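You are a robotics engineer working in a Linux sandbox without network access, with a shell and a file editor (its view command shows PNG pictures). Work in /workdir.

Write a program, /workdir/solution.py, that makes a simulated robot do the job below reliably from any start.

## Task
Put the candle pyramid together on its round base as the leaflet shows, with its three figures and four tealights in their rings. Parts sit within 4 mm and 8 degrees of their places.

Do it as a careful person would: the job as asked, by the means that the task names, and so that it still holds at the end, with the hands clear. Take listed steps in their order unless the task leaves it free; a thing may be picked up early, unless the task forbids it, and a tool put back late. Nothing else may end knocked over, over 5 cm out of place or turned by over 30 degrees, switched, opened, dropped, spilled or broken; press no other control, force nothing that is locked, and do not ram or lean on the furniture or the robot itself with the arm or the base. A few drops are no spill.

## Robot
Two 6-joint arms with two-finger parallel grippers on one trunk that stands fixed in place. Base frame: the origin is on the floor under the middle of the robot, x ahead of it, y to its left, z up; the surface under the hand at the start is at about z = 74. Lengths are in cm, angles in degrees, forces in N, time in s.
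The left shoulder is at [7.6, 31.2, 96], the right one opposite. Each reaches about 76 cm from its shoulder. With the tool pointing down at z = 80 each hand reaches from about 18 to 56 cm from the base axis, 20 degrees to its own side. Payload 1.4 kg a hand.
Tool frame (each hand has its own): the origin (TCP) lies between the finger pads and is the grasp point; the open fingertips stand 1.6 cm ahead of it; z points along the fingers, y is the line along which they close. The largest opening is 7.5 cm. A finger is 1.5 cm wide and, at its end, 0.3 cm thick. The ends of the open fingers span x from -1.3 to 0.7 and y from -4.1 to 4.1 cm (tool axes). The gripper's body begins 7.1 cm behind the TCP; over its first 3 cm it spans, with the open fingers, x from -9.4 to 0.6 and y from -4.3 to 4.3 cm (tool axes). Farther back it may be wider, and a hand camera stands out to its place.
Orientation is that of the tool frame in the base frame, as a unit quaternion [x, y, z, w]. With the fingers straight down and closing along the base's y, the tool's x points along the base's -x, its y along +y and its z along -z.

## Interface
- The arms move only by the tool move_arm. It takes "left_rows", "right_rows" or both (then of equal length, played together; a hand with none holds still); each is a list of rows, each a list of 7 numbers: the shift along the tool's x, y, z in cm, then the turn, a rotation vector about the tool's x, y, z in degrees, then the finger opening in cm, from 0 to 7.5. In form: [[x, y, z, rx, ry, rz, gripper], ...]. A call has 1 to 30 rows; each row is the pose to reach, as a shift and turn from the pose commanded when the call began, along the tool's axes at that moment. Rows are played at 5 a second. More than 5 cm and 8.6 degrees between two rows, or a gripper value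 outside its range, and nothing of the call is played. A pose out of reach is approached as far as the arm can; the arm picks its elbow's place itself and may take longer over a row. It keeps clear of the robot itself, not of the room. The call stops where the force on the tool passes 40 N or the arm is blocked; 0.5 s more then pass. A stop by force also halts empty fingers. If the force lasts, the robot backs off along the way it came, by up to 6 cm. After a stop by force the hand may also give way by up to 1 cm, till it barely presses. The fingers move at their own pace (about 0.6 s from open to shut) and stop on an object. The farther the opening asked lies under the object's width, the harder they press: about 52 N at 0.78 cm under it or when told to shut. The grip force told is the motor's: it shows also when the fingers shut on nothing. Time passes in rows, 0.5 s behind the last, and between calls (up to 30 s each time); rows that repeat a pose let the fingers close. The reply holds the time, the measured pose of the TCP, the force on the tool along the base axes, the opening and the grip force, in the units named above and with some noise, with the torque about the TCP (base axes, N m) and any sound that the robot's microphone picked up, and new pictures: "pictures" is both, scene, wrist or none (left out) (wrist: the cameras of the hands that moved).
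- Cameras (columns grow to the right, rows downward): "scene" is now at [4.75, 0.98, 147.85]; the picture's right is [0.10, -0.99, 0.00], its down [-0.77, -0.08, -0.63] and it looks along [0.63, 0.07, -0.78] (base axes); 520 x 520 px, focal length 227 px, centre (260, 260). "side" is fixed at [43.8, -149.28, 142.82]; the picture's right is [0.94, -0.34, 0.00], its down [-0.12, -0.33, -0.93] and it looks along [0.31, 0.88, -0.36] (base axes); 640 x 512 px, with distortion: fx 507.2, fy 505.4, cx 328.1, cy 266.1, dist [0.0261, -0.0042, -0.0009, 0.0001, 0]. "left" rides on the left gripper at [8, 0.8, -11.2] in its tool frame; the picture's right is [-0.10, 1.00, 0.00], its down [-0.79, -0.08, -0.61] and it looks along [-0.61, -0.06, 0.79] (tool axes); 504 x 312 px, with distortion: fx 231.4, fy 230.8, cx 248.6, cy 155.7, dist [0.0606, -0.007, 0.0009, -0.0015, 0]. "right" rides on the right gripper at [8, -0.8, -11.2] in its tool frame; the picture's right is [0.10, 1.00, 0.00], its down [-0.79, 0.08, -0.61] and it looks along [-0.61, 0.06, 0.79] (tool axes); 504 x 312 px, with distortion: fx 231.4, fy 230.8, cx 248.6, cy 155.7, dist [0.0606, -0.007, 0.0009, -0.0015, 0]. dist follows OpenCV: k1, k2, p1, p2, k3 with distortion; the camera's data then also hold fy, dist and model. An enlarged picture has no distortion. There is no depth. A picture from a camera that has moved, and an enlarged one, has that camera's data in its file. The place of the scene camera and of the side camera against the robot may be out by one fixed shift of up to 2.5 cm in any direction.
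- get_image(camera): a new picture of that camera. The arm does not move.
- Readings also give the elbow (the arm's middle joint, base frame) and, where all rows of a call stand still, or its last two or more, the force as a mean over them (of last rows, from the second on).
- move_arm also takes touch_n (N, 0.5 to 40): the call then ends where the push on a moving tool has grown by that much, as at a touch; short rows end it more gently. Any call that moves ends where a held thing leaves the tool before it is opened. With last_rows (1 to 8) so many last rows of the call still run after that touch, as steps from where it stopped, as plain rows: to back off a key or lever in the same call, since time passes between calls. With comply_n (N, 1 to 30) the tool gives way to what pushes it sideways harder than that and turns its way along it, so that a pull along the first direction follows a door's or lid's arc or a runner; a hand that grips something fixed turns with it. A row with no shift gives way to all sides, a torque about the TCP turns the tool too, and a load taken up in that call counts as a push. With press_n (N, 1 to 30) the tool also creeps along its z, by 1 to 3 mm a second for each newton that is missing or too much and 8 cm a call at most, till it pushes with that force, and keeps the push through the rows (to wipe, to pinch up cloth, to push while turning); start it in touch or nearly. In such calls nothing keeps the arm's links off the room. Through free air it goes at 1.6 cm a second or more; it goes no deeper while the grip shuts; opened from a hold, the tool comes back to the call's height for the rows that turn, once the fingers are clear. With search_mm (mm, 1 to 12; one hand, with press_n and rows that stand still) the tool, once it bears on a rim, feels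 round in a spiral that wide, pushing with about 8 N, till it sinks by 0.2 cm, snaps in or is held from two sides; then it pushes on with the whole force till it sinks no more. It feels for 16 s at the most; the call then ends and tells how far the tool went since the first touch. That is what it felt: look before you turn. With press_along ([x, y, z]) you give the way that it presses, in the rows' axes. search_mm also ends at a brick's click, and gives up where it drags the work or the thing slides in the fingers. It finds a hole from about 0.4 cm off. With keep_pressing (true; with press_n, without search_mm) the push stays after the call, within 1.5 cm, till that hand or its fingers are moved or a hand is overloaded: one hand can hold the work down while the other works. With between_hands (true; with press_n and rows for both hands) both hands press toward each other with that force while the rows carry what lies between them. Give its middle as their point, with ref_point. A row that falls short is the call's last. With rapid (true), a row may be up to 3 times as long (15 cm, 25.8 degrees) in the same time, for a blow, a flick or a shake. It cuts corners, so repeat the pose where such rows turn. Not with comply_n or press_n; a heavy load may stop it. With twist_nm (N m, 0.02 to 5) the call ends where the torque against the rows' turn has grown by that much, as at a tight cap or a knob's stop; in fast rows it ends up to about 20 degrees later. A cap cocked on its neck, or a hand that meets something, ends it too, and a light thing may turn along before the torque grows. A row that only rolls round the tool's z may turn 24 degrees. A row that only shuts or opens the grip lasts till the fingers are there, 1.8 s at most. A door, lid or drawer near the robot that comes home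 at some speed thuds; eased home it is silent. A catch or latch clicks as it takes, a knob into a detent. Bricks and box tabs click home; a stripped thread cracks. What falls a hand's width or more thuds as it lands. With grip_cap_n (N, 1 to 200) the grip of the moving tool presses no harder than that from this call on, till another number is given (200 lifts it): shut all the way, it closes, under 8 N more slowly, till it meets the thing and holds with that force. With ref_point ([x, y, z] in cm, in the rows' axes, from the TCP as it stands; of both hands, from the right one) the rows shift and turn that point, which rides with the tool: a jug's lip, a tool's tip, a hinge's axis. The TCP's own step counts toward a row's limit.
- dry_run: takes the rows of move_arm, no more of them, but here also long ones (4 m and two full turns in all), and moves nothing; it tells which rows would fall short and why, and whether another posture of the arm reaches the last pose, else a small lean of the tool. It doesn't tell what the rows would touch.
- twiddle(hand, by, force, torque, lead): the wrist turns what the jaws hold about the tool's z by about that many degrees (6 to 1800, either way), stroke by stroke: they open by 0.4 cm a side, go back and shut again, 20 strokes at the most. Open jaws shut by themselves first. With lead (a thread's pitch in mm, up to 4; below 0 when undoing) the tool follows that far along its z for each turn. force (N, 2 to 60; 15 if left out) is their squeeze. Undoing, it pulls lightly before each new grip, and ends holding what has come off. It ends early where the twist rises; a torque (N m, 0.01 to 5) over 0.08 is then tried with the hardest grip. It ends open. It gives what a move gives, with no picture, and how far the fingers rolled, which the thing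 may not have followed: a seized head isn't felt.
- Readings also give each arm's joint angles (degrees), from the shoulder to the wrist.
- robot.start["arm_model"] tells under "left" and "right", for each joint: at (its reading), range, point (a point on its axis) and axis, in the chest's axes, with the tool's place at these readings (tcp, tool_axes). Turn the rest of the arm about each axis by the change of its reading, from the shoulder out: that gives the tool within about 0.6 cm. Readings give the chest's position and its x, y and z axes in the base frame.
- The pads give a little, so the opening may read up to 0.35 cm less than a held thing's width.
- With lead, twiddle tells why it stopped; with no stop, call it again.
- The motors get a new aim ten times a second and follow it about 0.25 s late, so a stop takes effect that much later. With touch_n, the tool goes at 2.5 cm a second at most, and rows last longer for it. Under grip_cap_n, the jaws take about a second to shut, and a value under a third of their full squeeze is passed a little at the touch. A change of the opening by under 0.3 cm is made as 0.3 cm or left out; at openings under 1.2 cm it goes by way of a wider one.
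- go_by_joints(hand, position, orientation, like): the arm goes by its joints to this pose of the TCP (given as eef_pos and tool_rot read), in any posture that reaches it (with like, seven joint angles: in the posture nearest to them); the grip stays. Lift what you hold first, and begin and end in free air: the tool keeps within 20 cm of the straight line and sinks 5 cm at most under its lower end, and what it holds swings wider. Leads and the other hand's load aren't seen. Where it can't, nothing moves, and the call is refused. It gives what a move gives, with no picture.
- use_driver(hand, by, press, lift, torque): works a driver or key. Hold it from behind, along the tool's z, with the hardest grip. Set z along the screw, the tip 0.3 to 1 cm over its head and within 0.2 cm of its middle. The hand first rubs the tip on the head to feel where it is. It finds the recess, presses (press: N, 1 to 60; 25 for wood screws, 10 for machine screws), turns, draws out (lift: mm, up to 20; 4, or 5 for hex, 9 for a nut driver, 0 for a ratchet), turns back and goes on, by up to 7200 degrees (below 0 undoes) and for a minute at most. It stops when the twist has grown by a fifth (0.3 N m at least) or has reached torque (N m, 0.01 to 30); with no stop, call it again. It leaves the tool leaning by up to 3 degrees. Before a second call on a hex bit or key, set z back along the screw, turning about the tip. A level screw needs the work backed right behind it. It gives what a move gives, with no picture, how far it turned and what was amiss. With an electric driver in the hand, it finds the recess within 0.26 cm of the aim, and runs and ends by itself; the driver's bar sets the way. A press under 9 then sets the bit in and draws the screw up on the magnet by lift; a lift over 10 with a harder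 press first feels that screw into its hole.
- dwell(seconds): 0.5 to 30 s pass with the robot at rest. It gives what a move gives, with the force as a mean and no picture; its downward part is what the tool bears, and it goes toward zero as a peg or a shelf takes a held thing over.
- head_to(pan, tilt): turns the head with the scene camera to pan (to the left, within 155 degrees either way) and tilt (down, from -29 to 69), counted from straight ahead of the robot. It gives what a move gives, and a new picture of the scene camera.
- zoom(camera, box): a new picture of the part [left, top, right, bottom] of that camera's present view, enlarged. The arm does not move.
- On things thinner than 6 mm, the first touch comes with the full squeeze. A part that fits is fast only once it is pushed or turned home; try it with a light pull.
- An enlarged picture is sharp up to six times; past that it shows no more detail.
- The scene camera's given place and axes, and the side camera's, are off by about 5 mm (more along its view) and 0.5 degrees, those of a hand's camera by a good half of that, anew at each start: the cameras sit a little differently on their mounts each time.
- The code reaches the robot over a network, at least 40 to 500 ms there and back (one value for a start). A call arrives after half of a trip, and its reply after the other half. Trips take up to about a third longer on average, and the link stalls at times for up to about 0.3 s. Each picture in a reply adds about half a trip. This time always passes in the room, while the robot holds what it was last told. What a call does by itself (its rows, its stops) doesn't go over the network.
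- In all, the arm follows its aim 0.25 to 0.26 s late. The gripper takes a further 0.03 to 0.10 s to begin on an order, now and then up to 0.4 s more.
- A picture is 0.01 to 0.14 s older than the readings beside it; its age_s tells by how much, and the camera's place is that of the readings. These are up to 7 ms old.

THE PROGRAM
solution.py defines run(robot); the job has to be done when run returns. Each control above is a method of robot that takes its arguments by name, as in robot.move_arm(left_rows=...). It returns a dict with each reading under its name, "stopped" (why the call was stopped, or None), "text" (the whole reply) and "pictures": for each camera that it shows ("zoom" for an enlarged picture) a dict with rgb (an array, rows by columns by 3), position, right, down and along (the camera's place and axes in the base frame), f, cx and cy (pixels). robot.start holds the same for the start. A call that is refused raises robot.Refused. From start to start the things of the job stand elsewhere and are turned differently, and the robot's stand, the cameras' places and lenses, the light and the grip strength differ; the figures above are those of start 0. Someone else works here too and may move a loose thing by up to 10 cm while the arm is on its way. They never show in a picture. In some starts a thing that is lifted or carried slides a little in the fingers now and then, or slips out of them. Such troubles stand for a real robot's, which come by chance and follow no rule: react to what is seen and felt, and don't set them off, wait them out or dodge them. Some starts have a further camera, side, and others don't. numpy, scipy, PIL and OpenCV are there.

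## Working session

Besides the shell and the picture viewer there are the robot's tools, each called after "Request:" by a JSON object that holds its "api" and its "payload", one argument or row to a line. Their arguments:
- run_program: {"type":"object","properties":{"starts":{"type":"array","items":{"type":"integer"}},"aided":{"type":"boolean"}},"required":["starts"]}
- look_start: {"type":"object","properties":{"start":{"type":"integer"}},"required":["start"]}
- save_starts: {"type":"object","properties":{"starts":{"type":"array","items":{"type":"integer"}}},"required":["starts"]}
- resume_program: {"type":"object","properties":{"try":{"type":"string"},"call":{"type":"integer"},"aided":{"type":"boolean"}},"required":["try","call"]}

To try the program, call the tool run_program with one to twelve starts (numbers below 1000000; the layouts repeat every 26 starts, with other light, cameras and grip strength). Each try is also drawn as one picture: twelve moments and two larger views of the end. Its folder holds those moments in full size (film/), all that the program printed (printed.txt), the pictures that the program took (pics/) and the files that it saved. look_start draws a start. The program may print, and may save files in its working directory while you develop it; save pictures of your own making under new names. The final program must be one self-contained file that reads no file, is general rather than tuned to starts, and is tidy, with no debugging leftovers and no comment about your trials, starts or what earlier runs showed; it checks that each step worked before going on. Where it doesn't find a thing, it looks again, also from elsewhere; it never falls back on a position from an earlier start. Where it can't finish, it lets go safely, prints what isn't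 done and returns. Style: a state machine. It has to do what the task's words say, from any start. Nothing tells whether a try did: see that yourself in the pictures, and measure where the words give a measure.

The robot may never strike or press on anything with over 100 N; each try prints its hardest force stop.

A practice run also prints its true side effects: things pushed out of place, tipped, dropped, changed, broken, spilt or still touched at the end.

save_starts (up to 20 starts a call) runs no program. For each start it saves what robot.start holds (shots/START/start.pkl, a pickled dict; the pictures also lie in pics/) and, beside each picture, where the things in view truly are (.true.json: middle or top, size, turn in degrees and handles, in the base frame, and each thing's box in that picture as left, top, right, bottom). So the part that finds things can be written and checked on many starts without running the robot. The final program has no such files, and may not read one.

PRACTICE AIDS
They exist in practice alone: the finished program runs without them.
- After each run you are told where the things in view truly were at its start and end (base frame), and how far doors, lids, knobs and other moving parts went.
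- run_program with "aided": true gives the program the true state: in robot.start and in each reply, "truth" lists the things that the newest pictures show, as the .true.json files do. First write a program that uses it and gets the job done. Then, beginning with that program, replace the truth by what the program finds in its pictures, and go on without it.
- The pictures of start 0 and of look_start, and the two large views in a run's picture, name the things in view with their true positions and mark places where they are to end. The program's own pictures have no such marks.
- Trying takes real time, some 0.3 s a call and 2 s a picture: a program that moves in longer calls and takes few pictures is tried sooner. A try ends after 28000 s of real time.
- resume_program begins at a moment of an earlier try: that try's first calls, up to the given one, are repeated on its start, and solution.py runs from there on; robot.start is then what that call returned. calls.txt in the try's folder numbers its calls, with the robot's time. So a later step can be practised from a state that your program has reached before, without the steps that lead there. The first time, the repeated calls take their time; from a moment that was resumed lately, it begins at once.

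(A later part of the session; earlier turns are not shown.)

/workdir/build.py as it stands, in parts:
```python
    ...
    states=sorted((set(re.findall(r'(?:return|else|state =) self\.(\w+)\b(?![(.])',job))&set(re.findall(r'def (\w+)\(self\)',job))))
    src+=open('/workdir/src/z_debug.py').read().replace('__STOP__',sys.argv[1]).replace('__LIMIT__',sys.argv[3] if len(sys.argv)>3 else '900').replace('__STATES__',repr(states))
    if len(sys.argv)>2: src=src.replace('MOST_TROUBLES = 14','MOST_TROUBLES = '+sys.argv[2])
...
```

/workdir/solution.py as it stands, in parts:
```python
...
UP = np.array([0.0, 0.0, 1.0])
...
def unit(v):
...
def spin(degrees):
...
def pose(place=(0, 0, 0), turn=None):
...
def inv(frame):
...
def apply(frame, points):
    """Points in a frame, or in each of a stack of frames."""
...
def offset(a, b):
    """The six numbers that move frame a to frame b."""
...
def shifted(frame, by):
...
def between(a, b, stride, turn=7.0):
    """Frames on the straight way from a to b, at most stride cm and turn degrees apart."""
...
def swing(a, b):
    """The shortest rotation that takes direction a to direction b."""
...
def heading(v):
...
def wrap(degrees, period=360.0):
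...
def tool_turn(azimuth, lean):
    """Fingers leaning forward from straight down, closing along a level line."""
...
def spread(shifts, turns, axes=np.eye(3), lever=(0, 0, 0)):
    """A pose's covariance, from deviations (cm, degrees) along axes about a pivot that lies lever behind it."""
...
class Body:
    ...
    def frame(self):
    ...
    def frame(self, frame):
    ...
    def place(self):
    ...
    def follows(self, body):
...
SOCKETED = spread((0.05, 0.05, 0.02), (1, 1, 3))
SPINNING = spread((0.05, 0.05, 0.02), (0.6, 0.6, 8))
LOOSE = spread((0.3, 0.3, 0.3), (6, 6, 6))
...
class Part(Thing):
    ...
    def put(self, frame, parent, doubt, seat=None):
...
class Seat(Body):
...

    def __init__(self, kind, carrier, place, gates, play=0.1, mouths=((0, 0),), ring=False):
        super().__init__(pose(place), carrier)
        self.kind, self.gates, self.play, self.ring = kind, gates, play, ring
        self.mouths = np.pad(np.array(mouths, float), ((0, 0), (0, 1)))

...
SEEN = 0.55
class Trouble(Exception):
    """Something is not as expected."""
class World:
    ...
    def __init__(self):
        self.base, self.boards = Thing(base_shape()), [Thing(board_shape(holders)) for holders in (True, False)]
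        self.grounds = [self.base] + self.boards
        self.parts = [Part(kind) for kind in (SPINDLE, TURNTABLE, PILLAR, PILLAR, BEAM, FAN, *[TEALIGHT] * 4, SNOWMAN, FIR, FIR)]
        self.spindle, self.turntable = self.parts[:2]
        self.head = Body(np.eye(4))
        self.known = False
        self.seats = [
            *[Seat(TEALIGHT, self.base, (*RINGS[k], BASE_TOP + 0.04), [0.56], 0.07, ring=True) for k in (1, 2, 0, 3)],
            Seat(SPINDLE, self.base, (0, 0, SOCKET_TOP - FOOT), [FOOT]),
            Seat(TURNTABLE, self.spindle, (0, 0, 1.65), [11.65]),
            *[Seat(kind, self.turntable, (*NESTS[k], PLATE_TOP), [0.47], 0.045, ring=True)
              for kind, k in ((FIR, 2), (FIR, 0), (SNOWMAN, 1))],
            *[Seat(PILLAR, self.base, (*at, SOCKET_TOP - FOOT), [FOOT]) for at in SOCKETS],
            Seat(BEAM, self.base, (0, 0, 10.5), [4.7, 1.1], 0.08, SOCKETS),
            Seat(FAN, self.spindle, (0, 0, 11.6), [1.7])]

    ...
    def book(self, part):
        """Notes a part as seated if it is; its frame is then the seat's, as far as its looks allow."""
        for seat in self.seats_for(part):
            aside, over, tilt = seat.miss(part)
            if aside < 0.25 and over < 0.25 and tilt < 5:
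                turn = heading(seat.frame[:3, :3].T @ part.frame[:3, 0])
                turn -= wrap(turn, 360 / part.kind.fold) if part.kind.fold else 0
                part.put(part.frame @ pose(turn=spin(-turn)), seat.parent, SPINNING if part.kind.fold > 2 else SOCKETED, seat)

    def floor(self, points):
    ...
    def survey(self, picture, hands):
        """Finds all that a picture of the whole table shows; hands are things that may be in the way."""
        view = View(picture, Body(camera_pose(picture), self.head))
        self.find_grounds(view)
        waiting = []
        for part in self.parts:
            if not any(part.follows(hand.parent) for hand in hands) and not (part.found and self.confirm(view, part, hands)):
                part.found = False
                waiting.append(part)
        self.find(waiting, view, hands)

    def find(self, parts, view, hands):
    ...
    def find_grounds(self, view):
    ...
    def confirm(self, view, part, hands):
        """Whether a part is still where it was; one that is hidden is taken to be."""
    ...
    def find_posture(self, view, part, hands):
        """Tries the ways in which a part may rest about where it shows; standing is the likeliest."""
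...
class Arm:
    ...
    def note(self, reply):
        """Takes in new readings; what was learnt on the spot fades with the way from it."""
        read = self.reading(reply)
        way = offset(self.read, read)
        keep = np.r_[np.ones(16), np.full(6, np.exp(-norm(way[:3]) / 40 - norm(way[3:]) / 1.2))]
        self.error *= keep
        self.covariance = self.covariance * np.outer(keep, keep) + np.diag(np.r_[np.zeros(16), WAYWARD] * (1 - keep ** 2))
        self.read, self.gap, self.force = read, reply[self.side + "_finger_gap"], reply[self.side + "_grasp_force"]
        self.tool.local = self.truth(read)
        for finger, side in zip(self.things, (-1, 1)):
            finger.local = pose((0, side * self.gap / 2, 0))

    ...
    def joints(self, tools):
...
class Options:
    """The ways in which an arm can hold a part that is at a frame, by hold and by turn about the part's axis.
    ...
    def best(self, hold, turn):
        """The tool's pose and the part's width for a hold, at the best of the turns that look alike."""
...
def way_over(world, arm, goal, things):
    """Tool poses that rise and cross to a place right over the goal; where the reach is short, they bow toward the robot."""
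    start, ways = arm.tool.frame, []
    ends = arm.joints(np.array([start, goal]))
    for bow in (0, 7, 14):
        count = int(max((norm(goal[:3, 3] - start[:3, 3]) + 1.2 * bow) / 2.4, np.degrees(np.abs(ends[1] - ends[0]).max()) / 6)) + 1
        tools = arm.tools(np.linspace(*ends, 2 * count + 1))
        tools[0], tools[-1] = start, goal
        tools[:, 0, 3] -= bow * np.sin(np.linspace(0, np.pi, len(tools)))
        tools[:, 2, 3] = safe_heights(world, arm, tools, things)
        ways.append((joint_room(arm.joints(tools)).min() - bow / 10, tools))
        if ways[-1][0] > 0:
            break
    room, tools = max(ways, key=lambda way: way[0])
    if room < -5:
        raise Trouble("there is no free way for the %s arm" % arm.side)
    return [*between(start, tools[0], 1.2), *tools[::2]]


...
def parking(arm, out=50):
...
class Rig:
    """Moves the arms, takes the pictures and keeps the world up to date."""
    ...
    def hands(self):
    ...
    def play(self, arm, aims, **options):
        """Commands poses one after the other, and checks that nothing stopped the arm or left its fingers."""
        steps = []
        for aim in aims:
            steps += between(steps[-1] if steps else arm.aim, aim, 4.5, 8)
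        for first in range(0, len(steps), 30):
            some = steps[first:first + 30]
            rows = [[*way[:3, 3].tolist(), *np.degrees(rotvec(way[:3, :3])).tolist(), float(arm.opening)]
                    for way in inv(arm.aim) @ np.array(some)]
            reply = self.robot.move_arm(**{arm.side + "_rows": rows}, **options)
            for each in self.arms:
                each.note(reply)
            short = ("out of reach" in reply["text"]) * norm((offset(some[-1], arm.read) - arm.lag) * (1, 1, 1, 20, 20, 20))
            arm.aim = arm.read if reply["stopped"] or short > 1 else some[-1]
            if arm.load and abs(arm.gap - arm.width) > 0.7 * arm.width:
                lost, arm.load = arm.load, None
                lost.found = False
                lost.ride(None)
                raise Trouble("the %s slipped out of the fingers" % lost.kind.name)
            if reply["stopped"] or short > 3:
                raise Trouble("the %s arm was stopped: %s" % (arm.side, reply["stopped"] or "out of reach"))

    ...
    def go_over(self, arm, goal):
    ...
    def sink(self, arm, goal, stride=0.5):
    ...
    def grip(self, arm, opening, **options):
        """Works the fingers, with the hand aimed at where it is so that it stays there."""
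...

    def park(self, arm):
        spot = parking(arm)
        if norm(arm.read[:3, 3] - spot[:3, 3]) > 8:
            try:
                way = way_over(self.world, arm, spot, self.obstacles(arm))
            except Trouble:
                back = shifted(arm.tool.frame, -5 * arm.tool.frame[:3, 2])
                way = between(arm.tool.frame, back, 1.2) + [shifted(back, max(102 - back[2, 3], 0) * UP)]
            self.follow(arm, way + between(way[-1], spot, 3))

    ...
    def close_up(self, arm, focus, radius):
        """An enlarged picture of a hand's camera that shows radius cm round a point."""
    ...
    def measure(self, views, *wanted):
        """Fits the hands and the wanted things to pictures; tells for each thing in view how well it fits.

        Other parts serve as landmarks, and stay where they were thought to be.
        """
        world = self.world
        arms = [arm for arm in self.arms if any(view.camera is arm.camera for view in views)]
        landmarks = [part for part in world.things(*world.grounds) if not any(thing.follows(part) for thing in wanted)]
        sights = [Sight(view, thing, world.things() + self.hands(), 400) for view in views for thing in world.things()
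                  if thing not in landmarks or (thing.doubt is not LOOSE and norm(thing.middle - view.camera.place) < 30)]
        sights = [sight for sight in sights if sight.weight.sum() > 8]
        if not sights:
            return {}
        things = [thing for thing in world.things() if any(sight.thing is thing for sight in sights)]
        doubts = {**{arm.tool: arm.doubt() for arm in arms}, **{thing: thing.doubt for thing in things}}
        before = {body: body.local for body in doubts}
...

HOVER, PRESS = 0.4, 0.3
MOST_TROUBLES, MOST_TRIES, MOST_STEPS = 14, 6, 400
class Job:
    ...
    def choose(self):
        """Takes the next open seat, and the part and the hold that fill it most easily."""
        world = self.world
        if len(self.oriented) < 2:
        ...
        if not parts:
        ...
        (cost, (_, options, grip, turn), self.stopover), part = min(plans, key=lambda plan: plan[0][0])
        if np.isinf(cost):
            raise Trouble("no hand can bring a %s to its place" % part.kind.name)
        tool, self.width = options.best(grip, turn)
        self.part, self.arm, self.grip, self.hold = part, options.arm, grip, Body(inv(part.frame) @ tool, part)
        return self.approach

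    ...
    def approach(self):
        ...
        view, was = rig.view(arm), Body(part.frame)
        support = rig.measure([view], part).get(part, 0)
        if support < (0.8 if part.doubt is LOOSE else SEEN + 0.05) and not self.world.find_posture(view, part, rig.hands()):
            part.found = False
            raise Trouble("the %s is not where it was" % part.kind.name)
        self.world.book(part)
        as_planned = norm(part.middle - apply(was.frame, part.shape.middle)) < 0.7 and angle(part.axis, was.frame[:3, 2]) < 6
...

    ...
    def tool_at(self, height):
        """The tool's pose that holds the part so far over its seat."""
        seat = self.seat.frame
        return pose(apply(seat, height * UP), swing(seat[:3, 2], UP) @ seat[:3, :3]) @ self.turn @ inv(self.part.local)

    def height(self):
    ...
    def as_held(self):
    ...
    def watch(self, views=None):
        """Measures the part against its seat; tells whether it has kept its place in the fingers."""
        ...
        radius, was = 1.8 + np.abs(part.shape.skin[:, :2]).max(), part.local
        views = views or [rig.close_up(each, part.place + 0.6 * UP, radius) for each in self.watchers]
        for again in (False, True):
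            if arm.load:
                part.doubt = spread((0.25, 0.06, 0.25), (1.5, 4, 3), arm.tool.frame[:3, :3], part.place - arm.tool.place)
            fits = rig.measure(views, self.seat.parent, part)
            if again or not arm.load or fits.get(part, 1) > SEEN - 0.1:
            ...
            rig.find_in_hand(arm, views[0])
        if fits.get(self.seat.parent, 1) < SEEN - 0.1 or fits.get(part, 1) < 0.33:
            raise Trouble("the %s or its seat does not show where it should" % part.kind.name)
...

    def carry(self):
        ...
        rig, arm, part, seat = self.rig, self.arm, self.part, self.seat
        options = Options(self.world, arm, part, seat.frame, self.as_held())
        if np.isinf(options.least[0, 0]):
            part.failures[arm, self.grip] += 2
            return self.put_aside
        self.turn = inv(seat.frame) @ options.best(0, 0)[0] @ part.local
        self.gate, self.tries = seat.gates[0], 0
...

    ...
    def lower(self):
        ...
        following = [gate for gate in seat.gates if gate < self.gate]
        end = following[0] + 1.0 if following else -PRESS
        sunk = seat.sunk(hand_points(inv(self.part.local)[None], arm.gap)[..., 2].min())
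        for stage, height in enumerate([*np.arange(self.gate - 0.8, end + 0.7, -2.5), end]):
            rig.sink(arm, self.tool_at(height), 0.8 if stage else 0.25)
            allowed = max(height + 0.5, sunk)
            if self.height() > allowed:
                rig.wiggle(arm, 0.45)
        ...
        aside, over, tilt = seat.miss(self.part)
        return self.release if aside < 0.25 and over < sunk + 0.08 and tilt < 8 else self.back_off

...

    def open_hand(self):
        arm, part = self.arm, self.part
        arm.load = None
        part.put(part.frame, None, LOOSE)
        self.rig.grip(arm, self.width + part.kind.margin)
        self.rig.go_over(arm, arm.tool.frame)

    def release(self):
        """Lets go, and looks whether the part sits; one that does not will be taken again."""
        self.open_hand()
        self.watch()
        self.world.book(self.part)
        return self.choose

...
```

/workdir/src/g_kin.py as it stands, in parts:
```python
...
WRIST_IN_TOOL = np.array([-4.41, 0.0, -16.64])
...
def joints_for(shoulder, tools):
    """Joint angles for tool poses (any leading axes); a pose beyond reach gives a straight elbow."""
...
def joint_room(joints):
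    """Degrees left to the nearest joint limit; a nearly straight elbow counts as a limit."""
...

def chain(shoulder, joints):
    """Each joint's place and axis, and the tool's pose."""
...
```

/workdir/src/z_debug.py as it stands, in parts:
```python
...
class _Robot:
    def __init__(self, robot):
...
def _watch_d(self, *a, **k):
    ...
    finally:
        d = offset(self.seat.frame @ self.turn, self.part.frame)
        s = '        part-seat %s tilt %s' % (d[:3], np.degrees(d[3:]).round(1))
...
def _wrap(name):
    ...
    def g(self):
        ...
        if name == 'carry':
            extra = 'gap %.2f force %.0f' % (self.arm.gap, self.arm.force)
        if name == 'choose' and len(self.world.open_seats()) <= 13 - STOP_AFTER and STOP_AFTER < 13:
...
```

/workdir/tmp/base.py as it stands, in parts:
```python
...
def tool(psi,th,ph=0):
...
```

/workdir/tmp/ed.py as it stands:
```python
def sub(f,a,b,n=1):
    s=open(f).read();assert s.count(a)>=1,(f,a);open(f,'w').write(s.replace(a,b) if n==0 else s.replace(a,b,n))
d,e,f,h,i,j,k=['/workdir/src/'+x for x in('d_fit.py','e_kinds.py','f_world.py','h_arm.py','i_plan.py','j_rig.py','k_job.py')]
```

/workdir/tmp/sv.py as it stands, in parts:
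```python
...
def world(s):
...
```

View /workdir/tmp/o.png

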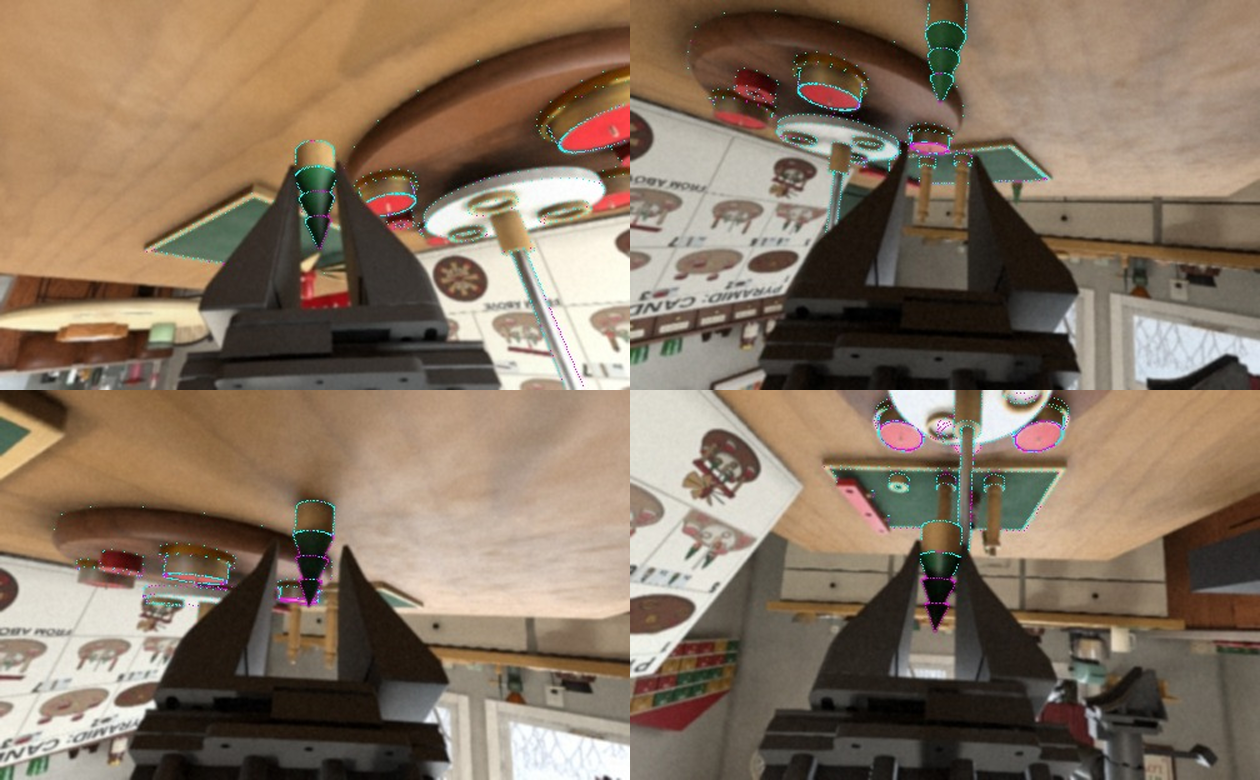

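```bash
cd /workdir && cp -r src old/src3 && python - <<'E'
exec(open('/workdir/tmp/ed.py').read())
g='/workdir/src/g_kin.py'
sub(g,'''def chain(shoulder, joints):''','''def within_reach(shoulder, tools):
    """Poses drawn toward the shoulder as far as it takes to keep the elbow from going straight."""
    inward, pulls = unit((shoulder - apply(tools, WRIST_IN_TOOL)) * (1, 1, 0)), np.arange(0, 6, 0.05)
    tried = shifted(np.repeat(tools[None], len(pulls), 0), pulls[:, None, None] * inward)
    bent = joints_for(shoulder, tried)[..., 2] > np.radians(24)
    bent[-1] = True
    return tried[np.argmax(bent, 0), np.arange(len(tools))]


def chain(shoulder, joints):''')
sub(i,'''        ways.append((joint_room(arm.joints(tools)).min() - bow / 10, tools))
        if ways[-1][0] > 0:
            break
    room, tools = max(ways, key=lambda way: way[0])
    if room < -5:
''','''        reached = within_reach(arm.shoulder + arm.error[12:15], tools)
        strain = np.abs(reached - tools).max() + max(-2 - joint_room(arm.joints(reached)).min(), 0) / 2
        ways.append((strain + bow / 30, tools))
        if strain < 0.2:
            break
    strain, tools = min(ways, key=lambda way: way[0])
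    if strain > 2.5:
''')
sub(j,'''        for first in range(0, len(steps), 30):
            some = steps[first:first + 30]
''','''        for first in range(0, len(steps), 30):
            some = within_reach(arm.shoulder, np.array(steps[first:first + 30]))
''')
sub(j,"steps += between(steps[-1] if steps else arm.aim, aim, 4.5, 8)","steps += between(steps[-1] if steps else arm.aim, aim, 4.0, 8)")
sub(j,"for way in inv(arm.aim) @ np.array(some)]","for way in inv(arm.aim) @ some]")
sub(j,'''    def park(self, arm):
        spot = parking(arm)
''','''    def bend_elbow(self, arm):
        """Brings back an arm whose elbow has gone over straight."""
        inward = unit((arm.shoulder - arm.read[:3, 3]) * (1, 1, 0))
        aim = within_reach(arm.shoulder, shifted(arm.read, 3 * inward + 3 * UP)[None])[0]
        arm.note(self.robot.go_by_joints(hand=arm.side, position=aim[:3, 3].tolist(),
                                         orientation=Rotation.from_matrix(aim[:3, :3]).as_quat().tolist(),
                                         like=[*arm.angles[:3], 45, *arm.angles[4:]]))
        arm.aim = aim

    def park(self, arm):
        spot = parking(arm)
        if arm.angles[3] < 17:
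            self.bend_elbow(arm)
''')
sub(h,'''        self.read, self.gap, self.force = read, reply[self.side + "_finger_gap"], reply[self.side + "_grasp_force"]
''','''        self.read, self.gap, self.angles = read, reply[self.side + "_finger_gap"], list(reply[self.side + "_joint angles"])
''')
sub('/workdir/src/z_debug.py',"'gap %.2f force %.0f' % (self.arm.gap, self.arm.force)","'gap %.2f' % self.arm.gap")
# relax
sub(f,'''                turn -= wrap(turn, 360 / part.kind.fold) if part.kind.fold else 0
                part.put(part.frame @ pose(turn=spin(-turn)), seat.parent, SPINNING if part.kind.fold > 2 else SOCKETED, seat)
''','''                turn = wrap(turn, 360 / part.kind.fold) if part.kind.fold else 0
                part.put(seat.frame @ pose(turn=spin(turn)), seat.parent, SPINNING if part.kind.fold > 2 else SOCKETED, seat)

    def relax(self):
        """Seated parts give way under a push, and stand upright in their places again after it."""
        for part in self.parts:
            if part.found and part.seat:
                part.local = part.seat.local @ pose(turn=spin(heading(part.local[:3, 0])))
''')
sub(f,'"""Notes a part as seated if it is; its frame is then the seat\'s, as far as its looks allow."""','"""Notes a part as seated if it is."""')
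sub(f,'''        self.find_grounds(view)
        waiting = []
        for part in self.parts:
            if not any(part.follows(hand.parent) for hand in hands) and not (part.found and self.confirm(view, part, hands)):
                part.found = False
                waiting.append(part)
        self.find(waiting, view, hands)
''','''        self.relax()
        self.find_grounds(view)
        free = [part for part in self.parts if not any(part.follows(hand.parent) for hand in hands)]
        for part in free:
            if part.found:
                self.book(part)
                part.found = self.confirm(view, part, hands)
        self.find([part for part in free if not part.found], view, hands)
''')
sub(f,"(0, 0, 11.6), [1.7])","(0, 0, 11.55), [1.75])")
sub(f,"[0.47], 0.045, ring=True)","[0.47], 0.045, ring=True, press=0.05)")
sub(e,'''mouths=((0, 0),), ring=False):
        super().__init__(pose(place), carrier)
        self.kind, self.gates, self.play, self.ring = kind, gates, play, ring
''','''mouths=((0, 0),), ring=False, press=0.3):
        super().__init__(pose(place), carrier)
        self.kind, self.gates, self.play, self.ring, self.press = kind, gates, play, ring, press
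''')
sub(e,"SPINNING = spread((0.05, 0.05, 0.02), (0.6, 0.6, 8))","SPINNING = spread((0.05, 0.05, 0.02), (0.6, 0.6, 5))\nRELEASED = spread((0.15, 0.15, 0.15), (4, 4, 4))")
sub(j,'''        world = self.world
        arms = [arm for''','''        world = self.world
        world.relax()
        arms = [arm for''')
sub(k,"HOVER, PRESS = 0.4, 0.3","HOVER = 0.4")
sub(k,"if following else -PRESS","if following else -seat.press")
sub(k,'''        for stage, height in enumerate([*np.arange(self.gate - 0.8, end + 0.7, -2.5), end]):
            rig.sink(arm, self.tool_at(height), 0.8 if stage else 0.25)
            allowed = max(height + 0.5, sunk)
''','''        for stage, height in enumerate([*np.arange(self.gate - 0.8, end + 0.7, -2.5), end]):
            rig.sink(arm, self.tool_at(height), 0.8 if stage else 0.25)
            allowed = height + 0.5 if height > 0 else sunk
''')
sub(k,"return self.release if aside < 0.25 and over","return self.release if aside < 0.5 and over")
sub(k,'''        seat = self.seat.frame
        return pose(apply(seat, height * UP), swing(seat[:3, 2], UP) @ seat[:3, :3]) @ self.turn @ inv(self.part.local)
''','''        return pose(apply(self.seat.frame, height * UP), self.turn) @ inv(self.part.local)
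''')
sub(k,'''        options = Options(self.world, arm, part, seat.frame, self.as_held())
''','''        self.world.relax()
        options = Options(self.world, arm, part, seat.frame, self.as_held())
''')
sub(k,"self.turn = inv(seat.frame) @ options.best(0, 0)[0] @ part.local","self.turn = (options.best(0, 0)[0] @ part.local)[:3, :3]")
sub('/workdir/src/z_debug.py',"offset(self.seat.frame @ self.turn, self.part.frame)","offset(pose(self.seat.place, swing(UP, self.seat.frame[:3, 2]) @ self.turn), self.part.frame)")
sub(k,'''        views = views or [rig.close_up(each, part.place + 0.6 * UP, radius) for each in self.watchers]
''','''        carrier = self.world.base if views else self.seat.parent
        views = views or [rig.close_up(each, part.place + 0.6 * UP, radius) for each in self.watchers]
''')
sub(k,"fits = rig.measure(views, self.seat.parent, part)","fits = rig.measure(views, carrier, part)")
sub(k,"if fits.get(self.seat.parent, 1) < SEEN - 0.1","if fits.get(carrier, 1) < SEEN - 0.1")
sub(k,'''    def open_hand(self):
        arm, part = self.arm, self.part
        arm.load = None
        part.put(part.frame, None, LOOSE)
        self.rig.grip(arm, self.width + part.kind.margin)
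        self.rig.go_over(arm, arm.tool.frame)
''','''    def open_hand(self, frame, parent, doubt):
        """Lets the part go, to rest at a frame, and rises from it."""
        self.arm.load = None
        self.part.put(frame, parent, doubt)
        self.rig.grip(self.arm, self.width + self.part.kind.margin)
        self.rig.go_over(self.arm, self.arm.tool.frame)
''')
sub(k,'''        self.open_hand()
        self.watch()
''','''        self.world.relax()
        self.open_hand(pose(self.seat.place, self.turn), self.seat.parent, RELEASED)
        self.watch()
''')
sub(k,'''        self.open_hand()
        part.put(pose(np.append(part.place[:2], frame[2, 3]), swing(part.axis, frame[:3, 2]) @ part.frame[:3, :3]), None, LOOSE)
''','''        self.open_hand(pose(np.append(part.place[:2], frame[2, 3]), swing(part.axis, frame[:3, 2]) @ part.frame[:3, :3]), None, LOOSE)
''')
sub(k,'''        support = rig.measure([view], part).get(part, 0)
        if support < (0.8 if part.doubt is LOOSE else SEEN + 0.05) and not self.world.find_posture(view, part, rig.hands()):
            part.found = False
            raise Trouble("the %s is not where it was" % part.kind.name)
''','''        support = rig.measure([view], part).get(part, 1)
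        if part.parent:
            part.found = support > SEEN - 0.1
        elif support < (0.8 if part.doubt is LOOSE else SEEN + 0.05):
            part.found = self.world.find_posture(view, part, rig.hands())
        if not part.found:
            raise Trouble("the %s is not where it was" % part.kind.name)
''')
sub(k,'''        if np.isinf(cost):
            raise Trouble("no hand can bring a %s to its place" % part.kind.name)
''','''        if np.isinf(cost):
            print("Trouble: no hand can bring the %s to its place." % part.kind.name)
            self.troubles, part.found = self.troubles + 2, False
            return self.search
''')
E
python build.py && cp solution.py tmp/fin.py && cat >> solution.py <<'E'

def run(robot):
    rig=Rig(robot);arm=rig.arms[1]
    rig.play(arm,between(arm.aim,pose((45,-10,100),tool_turn(70,45)),3));print(arm.angles)
    for n in range(2):
        goal=shifted(arm.aim,(7,4,6));rig.play(arm,between(arm.aim,goal,2));print('guard',arm.angles,offset(goal,arm.read)[:3])
    for n in range(3):
        w=inv(arm.aim)@shifted(arm.aim,(2,1,1));r=robot.move_arm(right_rows=[[*(w[:3,3]*s),0,0,0,7.5] for s in(.5,1)]);arm.note(r);arm.aim=arm.read;print('raw',arm.angles,r['text'][-150:])
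    try:
        rig.play(arm,between(arm.aim,shifted(arm.aim,(-6,-3,-2)),2))
    except Trouble as t:print(t)
    print(arm.angles)
    rig.bend_elbow(arm);print('bent',arm.angles,offset(arm.aim,arm.read))
    rig.play(arm,between(arm.aim,parking(arm),3));print(arm.angles,offset(arm.aim,arm.read))
E
```

```text
1795 lines
```

Request:
{"api": "run_program", "payload": {
  "starts": [54],
  "aided": true
}}

```text
start 54: the program crashed; ended at 7 s after 3 calls; force stops 0; side effects: none; picture: runs/016_start54/film.png
truly, at the start (base frame, cm): round pyramid base middle [51.5, 12.0, 75.5], turned -90.0 degrees; pyramid spindle middle [60.0, 29.0, 81.7], turned -90.0 degrees; turned pyramid pillar middle [54.0, 29.0, 79.9], turned -90.0 degrees; turned pyramid pillar middle [48.0, 29.0, 79.9], turned -90.0 degrees; red cross beam middle [66.3, 37.0, 76.2], turned -90.0 degrees; white pyramid turntable middle [55.7, 41.5, 76.7], turned -90.0 degrees; turned snowman figure middle [50.4, 33.1, 77.6], turned -1.0 degrees; turned fir figure middle [47.0, 49.3, 76.6], turned 2.0 degrees; turned fir figure middle [47.6, 43.1, 77.6], turned 98.0 degrees; wooden fan wheel middle [59.7, -14.5, 77.6], turned -90.0 degrees; red pyramid tealight middle [43.0, -5.8, 75.8], turned -90.0 degrees; red pyramid tealight middle [43.0, -13.0, 75.8], turned -90.0 degrees; red pyramid tealight middle [38.7, -20.5, 75.4], turned 32.0 degrees; red pyramid tealight middle [50.0, -5.8, 75.8], turned -90.0 degrees; pillar board middle [54.5, 37.0, 75.2], turned -90.0 degrees; advent wreath base middle [48.5, 53.0, 56.8], turned -90.0 degrees
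truly, at the end (base frame, cm): round pyramid base middle [51.5, 12.0, 75.5], turned -90.0 degrees; pyramid spindle middle [60.0, 29.0, 81.7], turned -90.0 degrees; turned pyramid pillar middle [54.0, 29.0, 79.9], turned -90.0 degrees; turned pyramid pillar middle [48.0, 29.0, 79.9], turned -90.0 degrees; red cross beam middle [66.3, 37.0, 76.2], turned -90.0 degrees; white pyramid turntable middle [55.7, 41.5, 76.7], turned -90.0 degrees; turned snowman figure middle [50.4, 33.1, 77.6], turned -1.0 degrees; turned fir figure middle [47.0, 49.3, 76.6], turned 2.0 degrees; turned fir figure middle [47.6, 43.1, 77.6], turned 98.0 degrees; wooden fan wheel middle [59.7, -14.5, 77.6], turned -90.0 degrees; red pyramid tealight middle [43.0, -5.8, 75.8], turned -90.0 degrees; red pyramid tealight middle [43.0, -13.0, 75.8], turned -90.0 degrees; red pyramid tealight middle [38.7, -20.5, 75.4], turned 32.0 degrees; red pyramid tealight middle [50.0, -5.8, 75.8], turned -90.0 degrees; fan wheel board middle [54.5, -13.0, 75.2], turned -90.0 degrees; pillar board middle [54.5, 37.0, 75.2], turned -90.0 degrees
[17.8, 14.4, 0.0, 89.6, 44.5, 56.4, -42.0]
guard [20.3, 40.5, 0.0, 37.1, 69.4, 57.1, -40.1] [-0.04  0.05  0.17]
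Traceback (most recent call last):
  File "solution.py", line 1800, in run
    goal=shifted(arm.aim,(7,4,6));rig.play(arm,between(arm.aim,goal,2));print('guard',arm.angles,offset(goal,arm.read)[:3])
                                  ~~~~~~~~^^^^^^^^^^^^^^^^^^^^^^^^^^^^^
  File "solution.py", line 1354, in play
    raise Trouble("the %s arm was stopped: %s" % (arm.side, reply["stopped"] or "out of reach"))
<run_path>.Trouble: the right arm was stopped: out of reach
```

```bash
cd /workdir && ls && cat build.py && wc -l src/* && tail -60 solution.py
```

```text
build.py
mont.py
old
pics
runs
shots
solution.py
src
start0
tmp
import glob,sys,re
src=''.join(open(f).read() for f in sorted(glob.glob('/workdir/src/[a-x]_*.py')))
if len(sys.argv)>1:
    job=open('/workdir/src/k_job.py').read()
    states=sorted((set(re.findall(r'(?:return|else|state =) self\.(\w+)\b(?![(.])',job))&set(re.findall(r'def (\w+)\(self\)',job))))
    src+=open('/workdir/src/z_debug.py').read().replace('__STOP__',sys.argv[1]).replace('__LIMIT__',sys.argv[3] if len(sys.argv)>3 else '900').replace('__STATES__',repr(states))
    if len(sys.argv)>2: src=src.replace('MOST_TROUBLES = 14','MOST_TROUBLES = '+sys.argv[2])
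compile(src,'solution.py','exec')
open('/workdir/solution.py','w').write(src);print(len(src.split('\n')),'lines')
  141 src/a_geom.py
   84 src/b_vision.py
  132 src/c_shape.py
  139 src/d_fit.py
  220 src/e_kinds.py
  234 src/f_world.py
   53 src/g_kin.py
  115 src/h_arm.py
  188 src/i_plan.py
  184 src/j_rig.py
  304 src/k_job.py
  164 src/z_debug.py
 1958 total
        return self.line_up if self.watch() else self.carry

    def open_hand(self, frame, parent, doubt):
        """Lets the part go, to rest at a frame, and rises from it."""
        self.arm.load = None
        self.part.put(frame, parent, doubt)
        self.rig.grip(self.arm, self.width + self.part.kind.margin)
        self.rig.go_over(self.arm, self.arm.tool.frame)

    def release(self):
        """Lets go, and looks whether the part sits; one that does not will be taken again."""
        self.world.relax()
        self.open_hand(pose(self.seat.place, self.turn), self.seat.parent, RELEASED)
        self.watch()
        self.world.book(self.part)
        return self.choose

    # ------------------------------------------------------------ setting it down

    def put_aside(self):
        """Sets the part down on the bare table, to take it anew."""
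        rig, world, arm, part = self.rig, self.world, self.arm, self.part
        rig.park(rig.other(arm))
        planned = [] if self.stopover is None else [self.stopover]
        for frame in planned + stopovers(world, part, False) + stopovers(world, part, True):
            options = landing(world, arm, part, frame, self.as_held())
            if np.isfinite(options.least[0, 0]):
                break
        else:
            raise Trouble("there is no place to set the %s down" % part.kind.name)
        goal = options.best(0, 0)[0] @ part.local
        rig.go_over(arm, shifted(goal @ inv(part.local), 1.5 * UP))
        rig.measure([rig.view(arm)], part)
        rig.sink(arm, shifted(goal @ inv(part.local), -0.2 * UP))
        self.open_hand(pose(np.append(part.place[:2], frame[2, 3]), swing(part.axis, frame[:3, 2]) @ part.frame[:3, :3]), None, LOOSE)
        return self.choose

    def let_go(self):
        """Gives up what the hand holds without dropping it."""
        if self.holding():
            self.stopover = None
            self.put_aside()


def run(robot):
    Job(robot).run()

def run(robot):
    rig=Rig(robot);arm=rig.arms[1]
    rig.play(arm,between(arm.aim,pose((45,-10,100),tool_turn(70,45)),3));print(arm.angles)
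    for n in range(2):
        goal=shifted(arm.aim,(7,4,6));rig.play(arm,between(arm.aim,goal,2));print('guard',arm.angles,offset(goal,arm.read)[:3])
    for n in range(3):
        w=inv(arm.aim)@shifted(arm.aim,(2,1,1));r=robot.move_arm(right_rows=[[*(w[:3,3]*s),0,0,0,7.5] for s in(.5,1)]);arm.note(r);arm.aim=arm.read;print('raw',arm.angles,r['text'][-150:])
    try:
        rig.play(arm,between(arm.aim,shifted(arm.aim,(-6,-3,-2)),2))
    except Trouble as t:print(t)
    print(arm.angles)
    rig.bend_elbow(arm);print('bent',arm.angles,offset(arm.aim,arm.read))
    rig.play(arm,between(arm.aim,parking(arm),3));print(arm.angles,offset(arm.aim,arm.read))
```

```bash
cd /workdir && cat src/j_rig.py
```

```text
# ---------------------------------------------------------------- the robot

def parking(arm, out=50):
    return pose((20, out * arm.sign, 100), tool_turn(0, 0))


class Rig:
    """Moves the arms, takes the pictures and keeps the world up to date."""

    def __init__(self, robot):
        self.robot, self.world = robot, World()
        self.arms = [Arm(side, robot.start) for side in ("left", "right")]
        self.missed = set()

    def other(self, arm):
        return self.arms[1 - self.arms.index(arm)]

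    def hands(self):
        return [thing for arm in self.arms for thing in arm.things]

    def obstacles(self, arm):
        return self.world.things(arm.load) + self.other(arm).things

    # ------------------------------------------------------------ moving

    def play(self, arm, aims, **options):
        """Commands poses one after the other, and checks that nothing stopped the arm or left its fingers."""
        steps = []
        for aim in aims:
            steps += between(steps[-1] if steps else arm.aim, aim, 4.0, 8)
        for first in range(0, len(steps), 30):
            some = within_reach(arm.shoulder, np.array(steps[first:first + 30]))
            rows = [[*way[:3, 3].tolist(), *np.degrees(rotvec(way[:3, :3])).tolist(), float(arm.opening)]
                    for way in inv(arm.aim) @ some]
            reply = self.robot.move_arm(**{arm.side + "_rows": rows}, **options)
            for each in self.arms:
                each.note(reply)
            short = ("out of reach" in reply["text"]) * norm((offset(some[-1], arm.read) - arm.lag) * (1, 1, 1, 20, 20, 20))
            arm.aim = arm.read if reply["stopped"] or short > 1 else some[-1]
            if arm.load and abs(arm.gap - arm.width) > 0.7 * arm.width:
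                lost, arm.load = arm.load, None
                lost.found = False
                lost.ride(None)
                raise Trouble("the %s slipped out of the fingers" % lost.kind.name)
            if reply["stopped"] or short > 3:
                raise Trouble("the %s arm was stopped: %s" % (arm.side, reply["stopped"] or "out of reach"))

    def follow(self, arm, tools, sinking=False):
        """Goes along true poses; unless it is to sink onto them, the hand is aimed a little high, as it sags."""
        lag = arm.lag if sinking else np.r_[arm.lag[:2], -0.7, arm.lag[3:]]
        self.play(arm, [moved(arm.reading_for(tool), -lag) for tool in tools])

    def go_over(self, arm, goal):
        self.follow(arm, way_over(self.world, arm, goal, self.obstacles(arm)))

    def go_to(self, arm, goal):
        way = way_over(self.world, arm, goal, self.obstacles(arm))
        self.follow(arm, way + between(way[-1], goal, 2))

    def sink(self, arm, goal, stride=0.5):
        self.follow(arm, between(arm.tool.frame, goal, stride) + [goal], sinking=True)

    def settle(self, arm, goal, points, play, swing_back=True):
        """Brings the tool to a goal till points that ride on it are within play of their places.

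        The joints stick, so the goal is always come at from the same side, and aimed beyond by the lag last seen.
        """
        wanted, local = arm.reading_for(goal), apply(inv(arm.tool.frame), points)
        back = swing_back * (arm.motions(wanted) @ np.radians([-0.55, 0, 0, 0, 1.0, -0.8]) + (0, 0, 0.8, 0, 0, 0))
        for attempt in range(12):
            aim = moved(wanted, -arm.lag)
            self.play(arm, [moved(aim, share * back) for share in (1, 1, 1, 0.5, 0, 0)])
            arm.lag = np.clip(arm.lag + offset(wanted, arm.read) * (0.5 if attempt else 0.8), -MOST_LAG, MOST_LAG)
            miss = apply(arm.read, local) - apply(wanted, local)
            if np.linalg.norm(miss * (1, 1, play / 0.3), axis=1).max() < play * (0.8 + attempt / 8):
                return

    def wiggle(self, arm, size):
        """Circles round the present aim, ever less widely."""
        turns = np.radians(np.arange(18) * 60)
        radii = size * np.minimum(1, np.linspace(2, 0, len(turns)))
        self.play(arm, [shifted(arm.aim, (r * np.cos(a), r * np.sin(a), 0)) for r, a in zip(radii, turns)])

    def grip(self, arm, opening, **options):
        """Works the fingers, with the hand aimed at where it is so that it stays there."""
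        arm.opening = opening
        self.play(arm, [arm.read] * (3 if opening else 7), **options)

    def bend_elbow(self, arm):
        """Brings back an arm whose elbow has gone over straight."""
        inward = unit((arm.shoulder - arm.read[:3, 3]) * (1, 1, 0))
        aim = within_reach(arm.shoulder, shifted(arm.read, 3 * inward + 3 * UP)[None])[0]
        arm.note(self.robot.go_by_joints(hand=arm.side, position=aim[:3, 3].tolist(),
                                         orientation=Rotation.from_matrix(aim[:3, :3]).as_quat().tolist(),
                                         like=[*arm.angles[:3], 45, *arm.angles[4:]]))
        arm.aim = aim

    def park(self, arm):
        spot = parking(arm)
        if arm.angles[3] < 17:
            self.bend_elbow(arm)
        if norm(arm.read[:3, 3] - spot[:3, 3]) > 8:
            try:
                way = way_over(self.world, arm, spot, self.obstacles(arm))
            except Trouble:
                back = shifted(arm.tool.frame, -5 * arm.tool.frame[:3, 2])
                way = between(arm.tool.frame, back, 1.2) + [shifted(back, max(102 - back[2, 3], 0) * UP)]
            self.follow(arm, way + between(way[-1], spot, 3))

    # ------------------------------------------------------------ looking

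    def overview(self):
        """Three enlarged pictures of the head camera, joined into one of the whole table."""
        self.robot.head_to(pan=0, tilt=60)
        tiles = [self.robot.zoom(camera="scene", box=[left, 190, left + 130, 320])["pictures"]["zoom"] for left in (55, 185, 315)]
        left, middle, right = (np.float32(tile["rgb"]) for tile in tiles)
        left *= np.median(middle[:, :3]) / np.median(left[:, -3:])
        right *= np.median(middle[:, -3:]) / np.median(right[:, :3])
        return {**tiles[0], "rgb": np.hstack([left, middle, right])}

    def view(self, arm):
        arm.lens = View(self.robot.get_image(camera=arm.side)["pictures"][arm.side], arm.camera)
        return arm.lens

    def close_up(self, arm, focus, radius):
        """An enlarged picture of a hand's camera that shows radius cm round a point."""
        size = arm.lens.size
        half = size / 2 * np.clip(2 * radius * arm.lens.focal[0] / norm(focus - arm.camera.place) / size[1], 0.2, 1)
        middle = np.clip(arm.lens.project(focus), half, size - half)
        box = np.rint(np.r_[middle - half, middle + half]).astype(int).tolist()
        return View(self.robot.zoom(camera=arm.side, box=box)["pictures"]["zoom"], arm.camera)

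    def measure(self, views, *wanted):
        """Fits the hands and the wanted things to pictures; tells for each thing in view how well it fits.

        Other parts serve as landmarks, and stay where they were thought to be.
        """
        world = self.world
        world.relax()
        arms = [arm for arm in self.arms if any(view.camera is arm.camera for view in views)]
        landmarks = [part for part in world.things(*world.grounds) if not any(thing.follows(part) for thing in wanted)]
        sights = [Sight(view, thing, world.things() + self.hands(), 400) for view in views for thing in world.things()
                  if thing not in landmarks or (thing.doubt is not LOOSE and norm(thing.middle - view.camera.place) < 30)]
        sights = [sight for sight in sights if sight.weight.sum() > 8]
        if not sights:
            return {}
        things = [thing for thing in world.things() if any(sight.thing is thing for sight in sights)]
        doubts = {**{arm.tool: arm.doubt() for arm in arms}, **{thing: thing.doubt for thing in things}}
        before = {body: body.local for body in doubts}
        left = fit(sights, doubts, scanned=[arm.tool for arm in arms] + [thing for thing in wanted if thing in things])
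        weights, supports = np.array([(sight.weight.sum() + 1e-6, sight.support()) for sight in sights]).T
        shares = {thing: weights * [sight.thing is thing for sight in sights] for thing in things}
        fits = {thing: np.average(supports, weights=share) for thing, share in shares.items()}
        sound = np.average(supports, weights=weights) > 0.4
        for body, local in before.items():
            if body in landmarks or not sound or (body in fits and fits[body] < 0.3):
                body.local = local
        for arm in arms if sound else ():
            arm.learn(left[arm.tool])
        for thing in set(things) - self.missed - set(wanted):
            if fits[thing] < 0.22 and shares[thing].sum() > 30 and norm(thing.middle - views[0].camera.place) < 30:
                self.missed.add(thing)
                raise Trouble("something on the table has been moved")
        return {thing: fits[thing] for thing in things if shares[thing].sum() > 60 or thing not in world.grounds}

    def find_in_hand(self, arm, view):
        """Looks for a part that has slid or swung in the fingers."""
        part, tool = arm.load, arm.tool.frame
        turns = [pitch(turn) for turn in (0, -14, 14, -30, 30)] + [rot((np.radians(turn), 0, 0)) for turn in (-20, 20)]
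        doubt = spread((0.45, 0.1, 0.45), (3, 6, 4), tool[:3, :3], part.place - tool[:3, 3])
        guesses = [(tool @ pose(turn=turn) @ part.local, arm.tool, doubt) for turn in turns]
        self.world.best_of(view, part, guesses, self.world.things() + self.hands())

    def calibrate(self, arm):
        """Finds the camera's true place on the hand by the fingertips, seen against the bare table."""
        arm.camera.local = inv(arm.read) @ self.view(arm).read
        told = arm.camera.local
        view = self.close_up(arm, apply(arm.tool.frame, (0, 0, 1)), 3.2)
        sights = [Sight(view, finger) for finger in arm.things[:2]]
        fit(sights, {arm.camera: spread((0.25,) * 3, (0.05,) * 3)}, (5, 3, 1.8, 1.2, 0.8))
        if min(sight.support() for sight in sights) < SEEN:
            arm.camera.local = told
```

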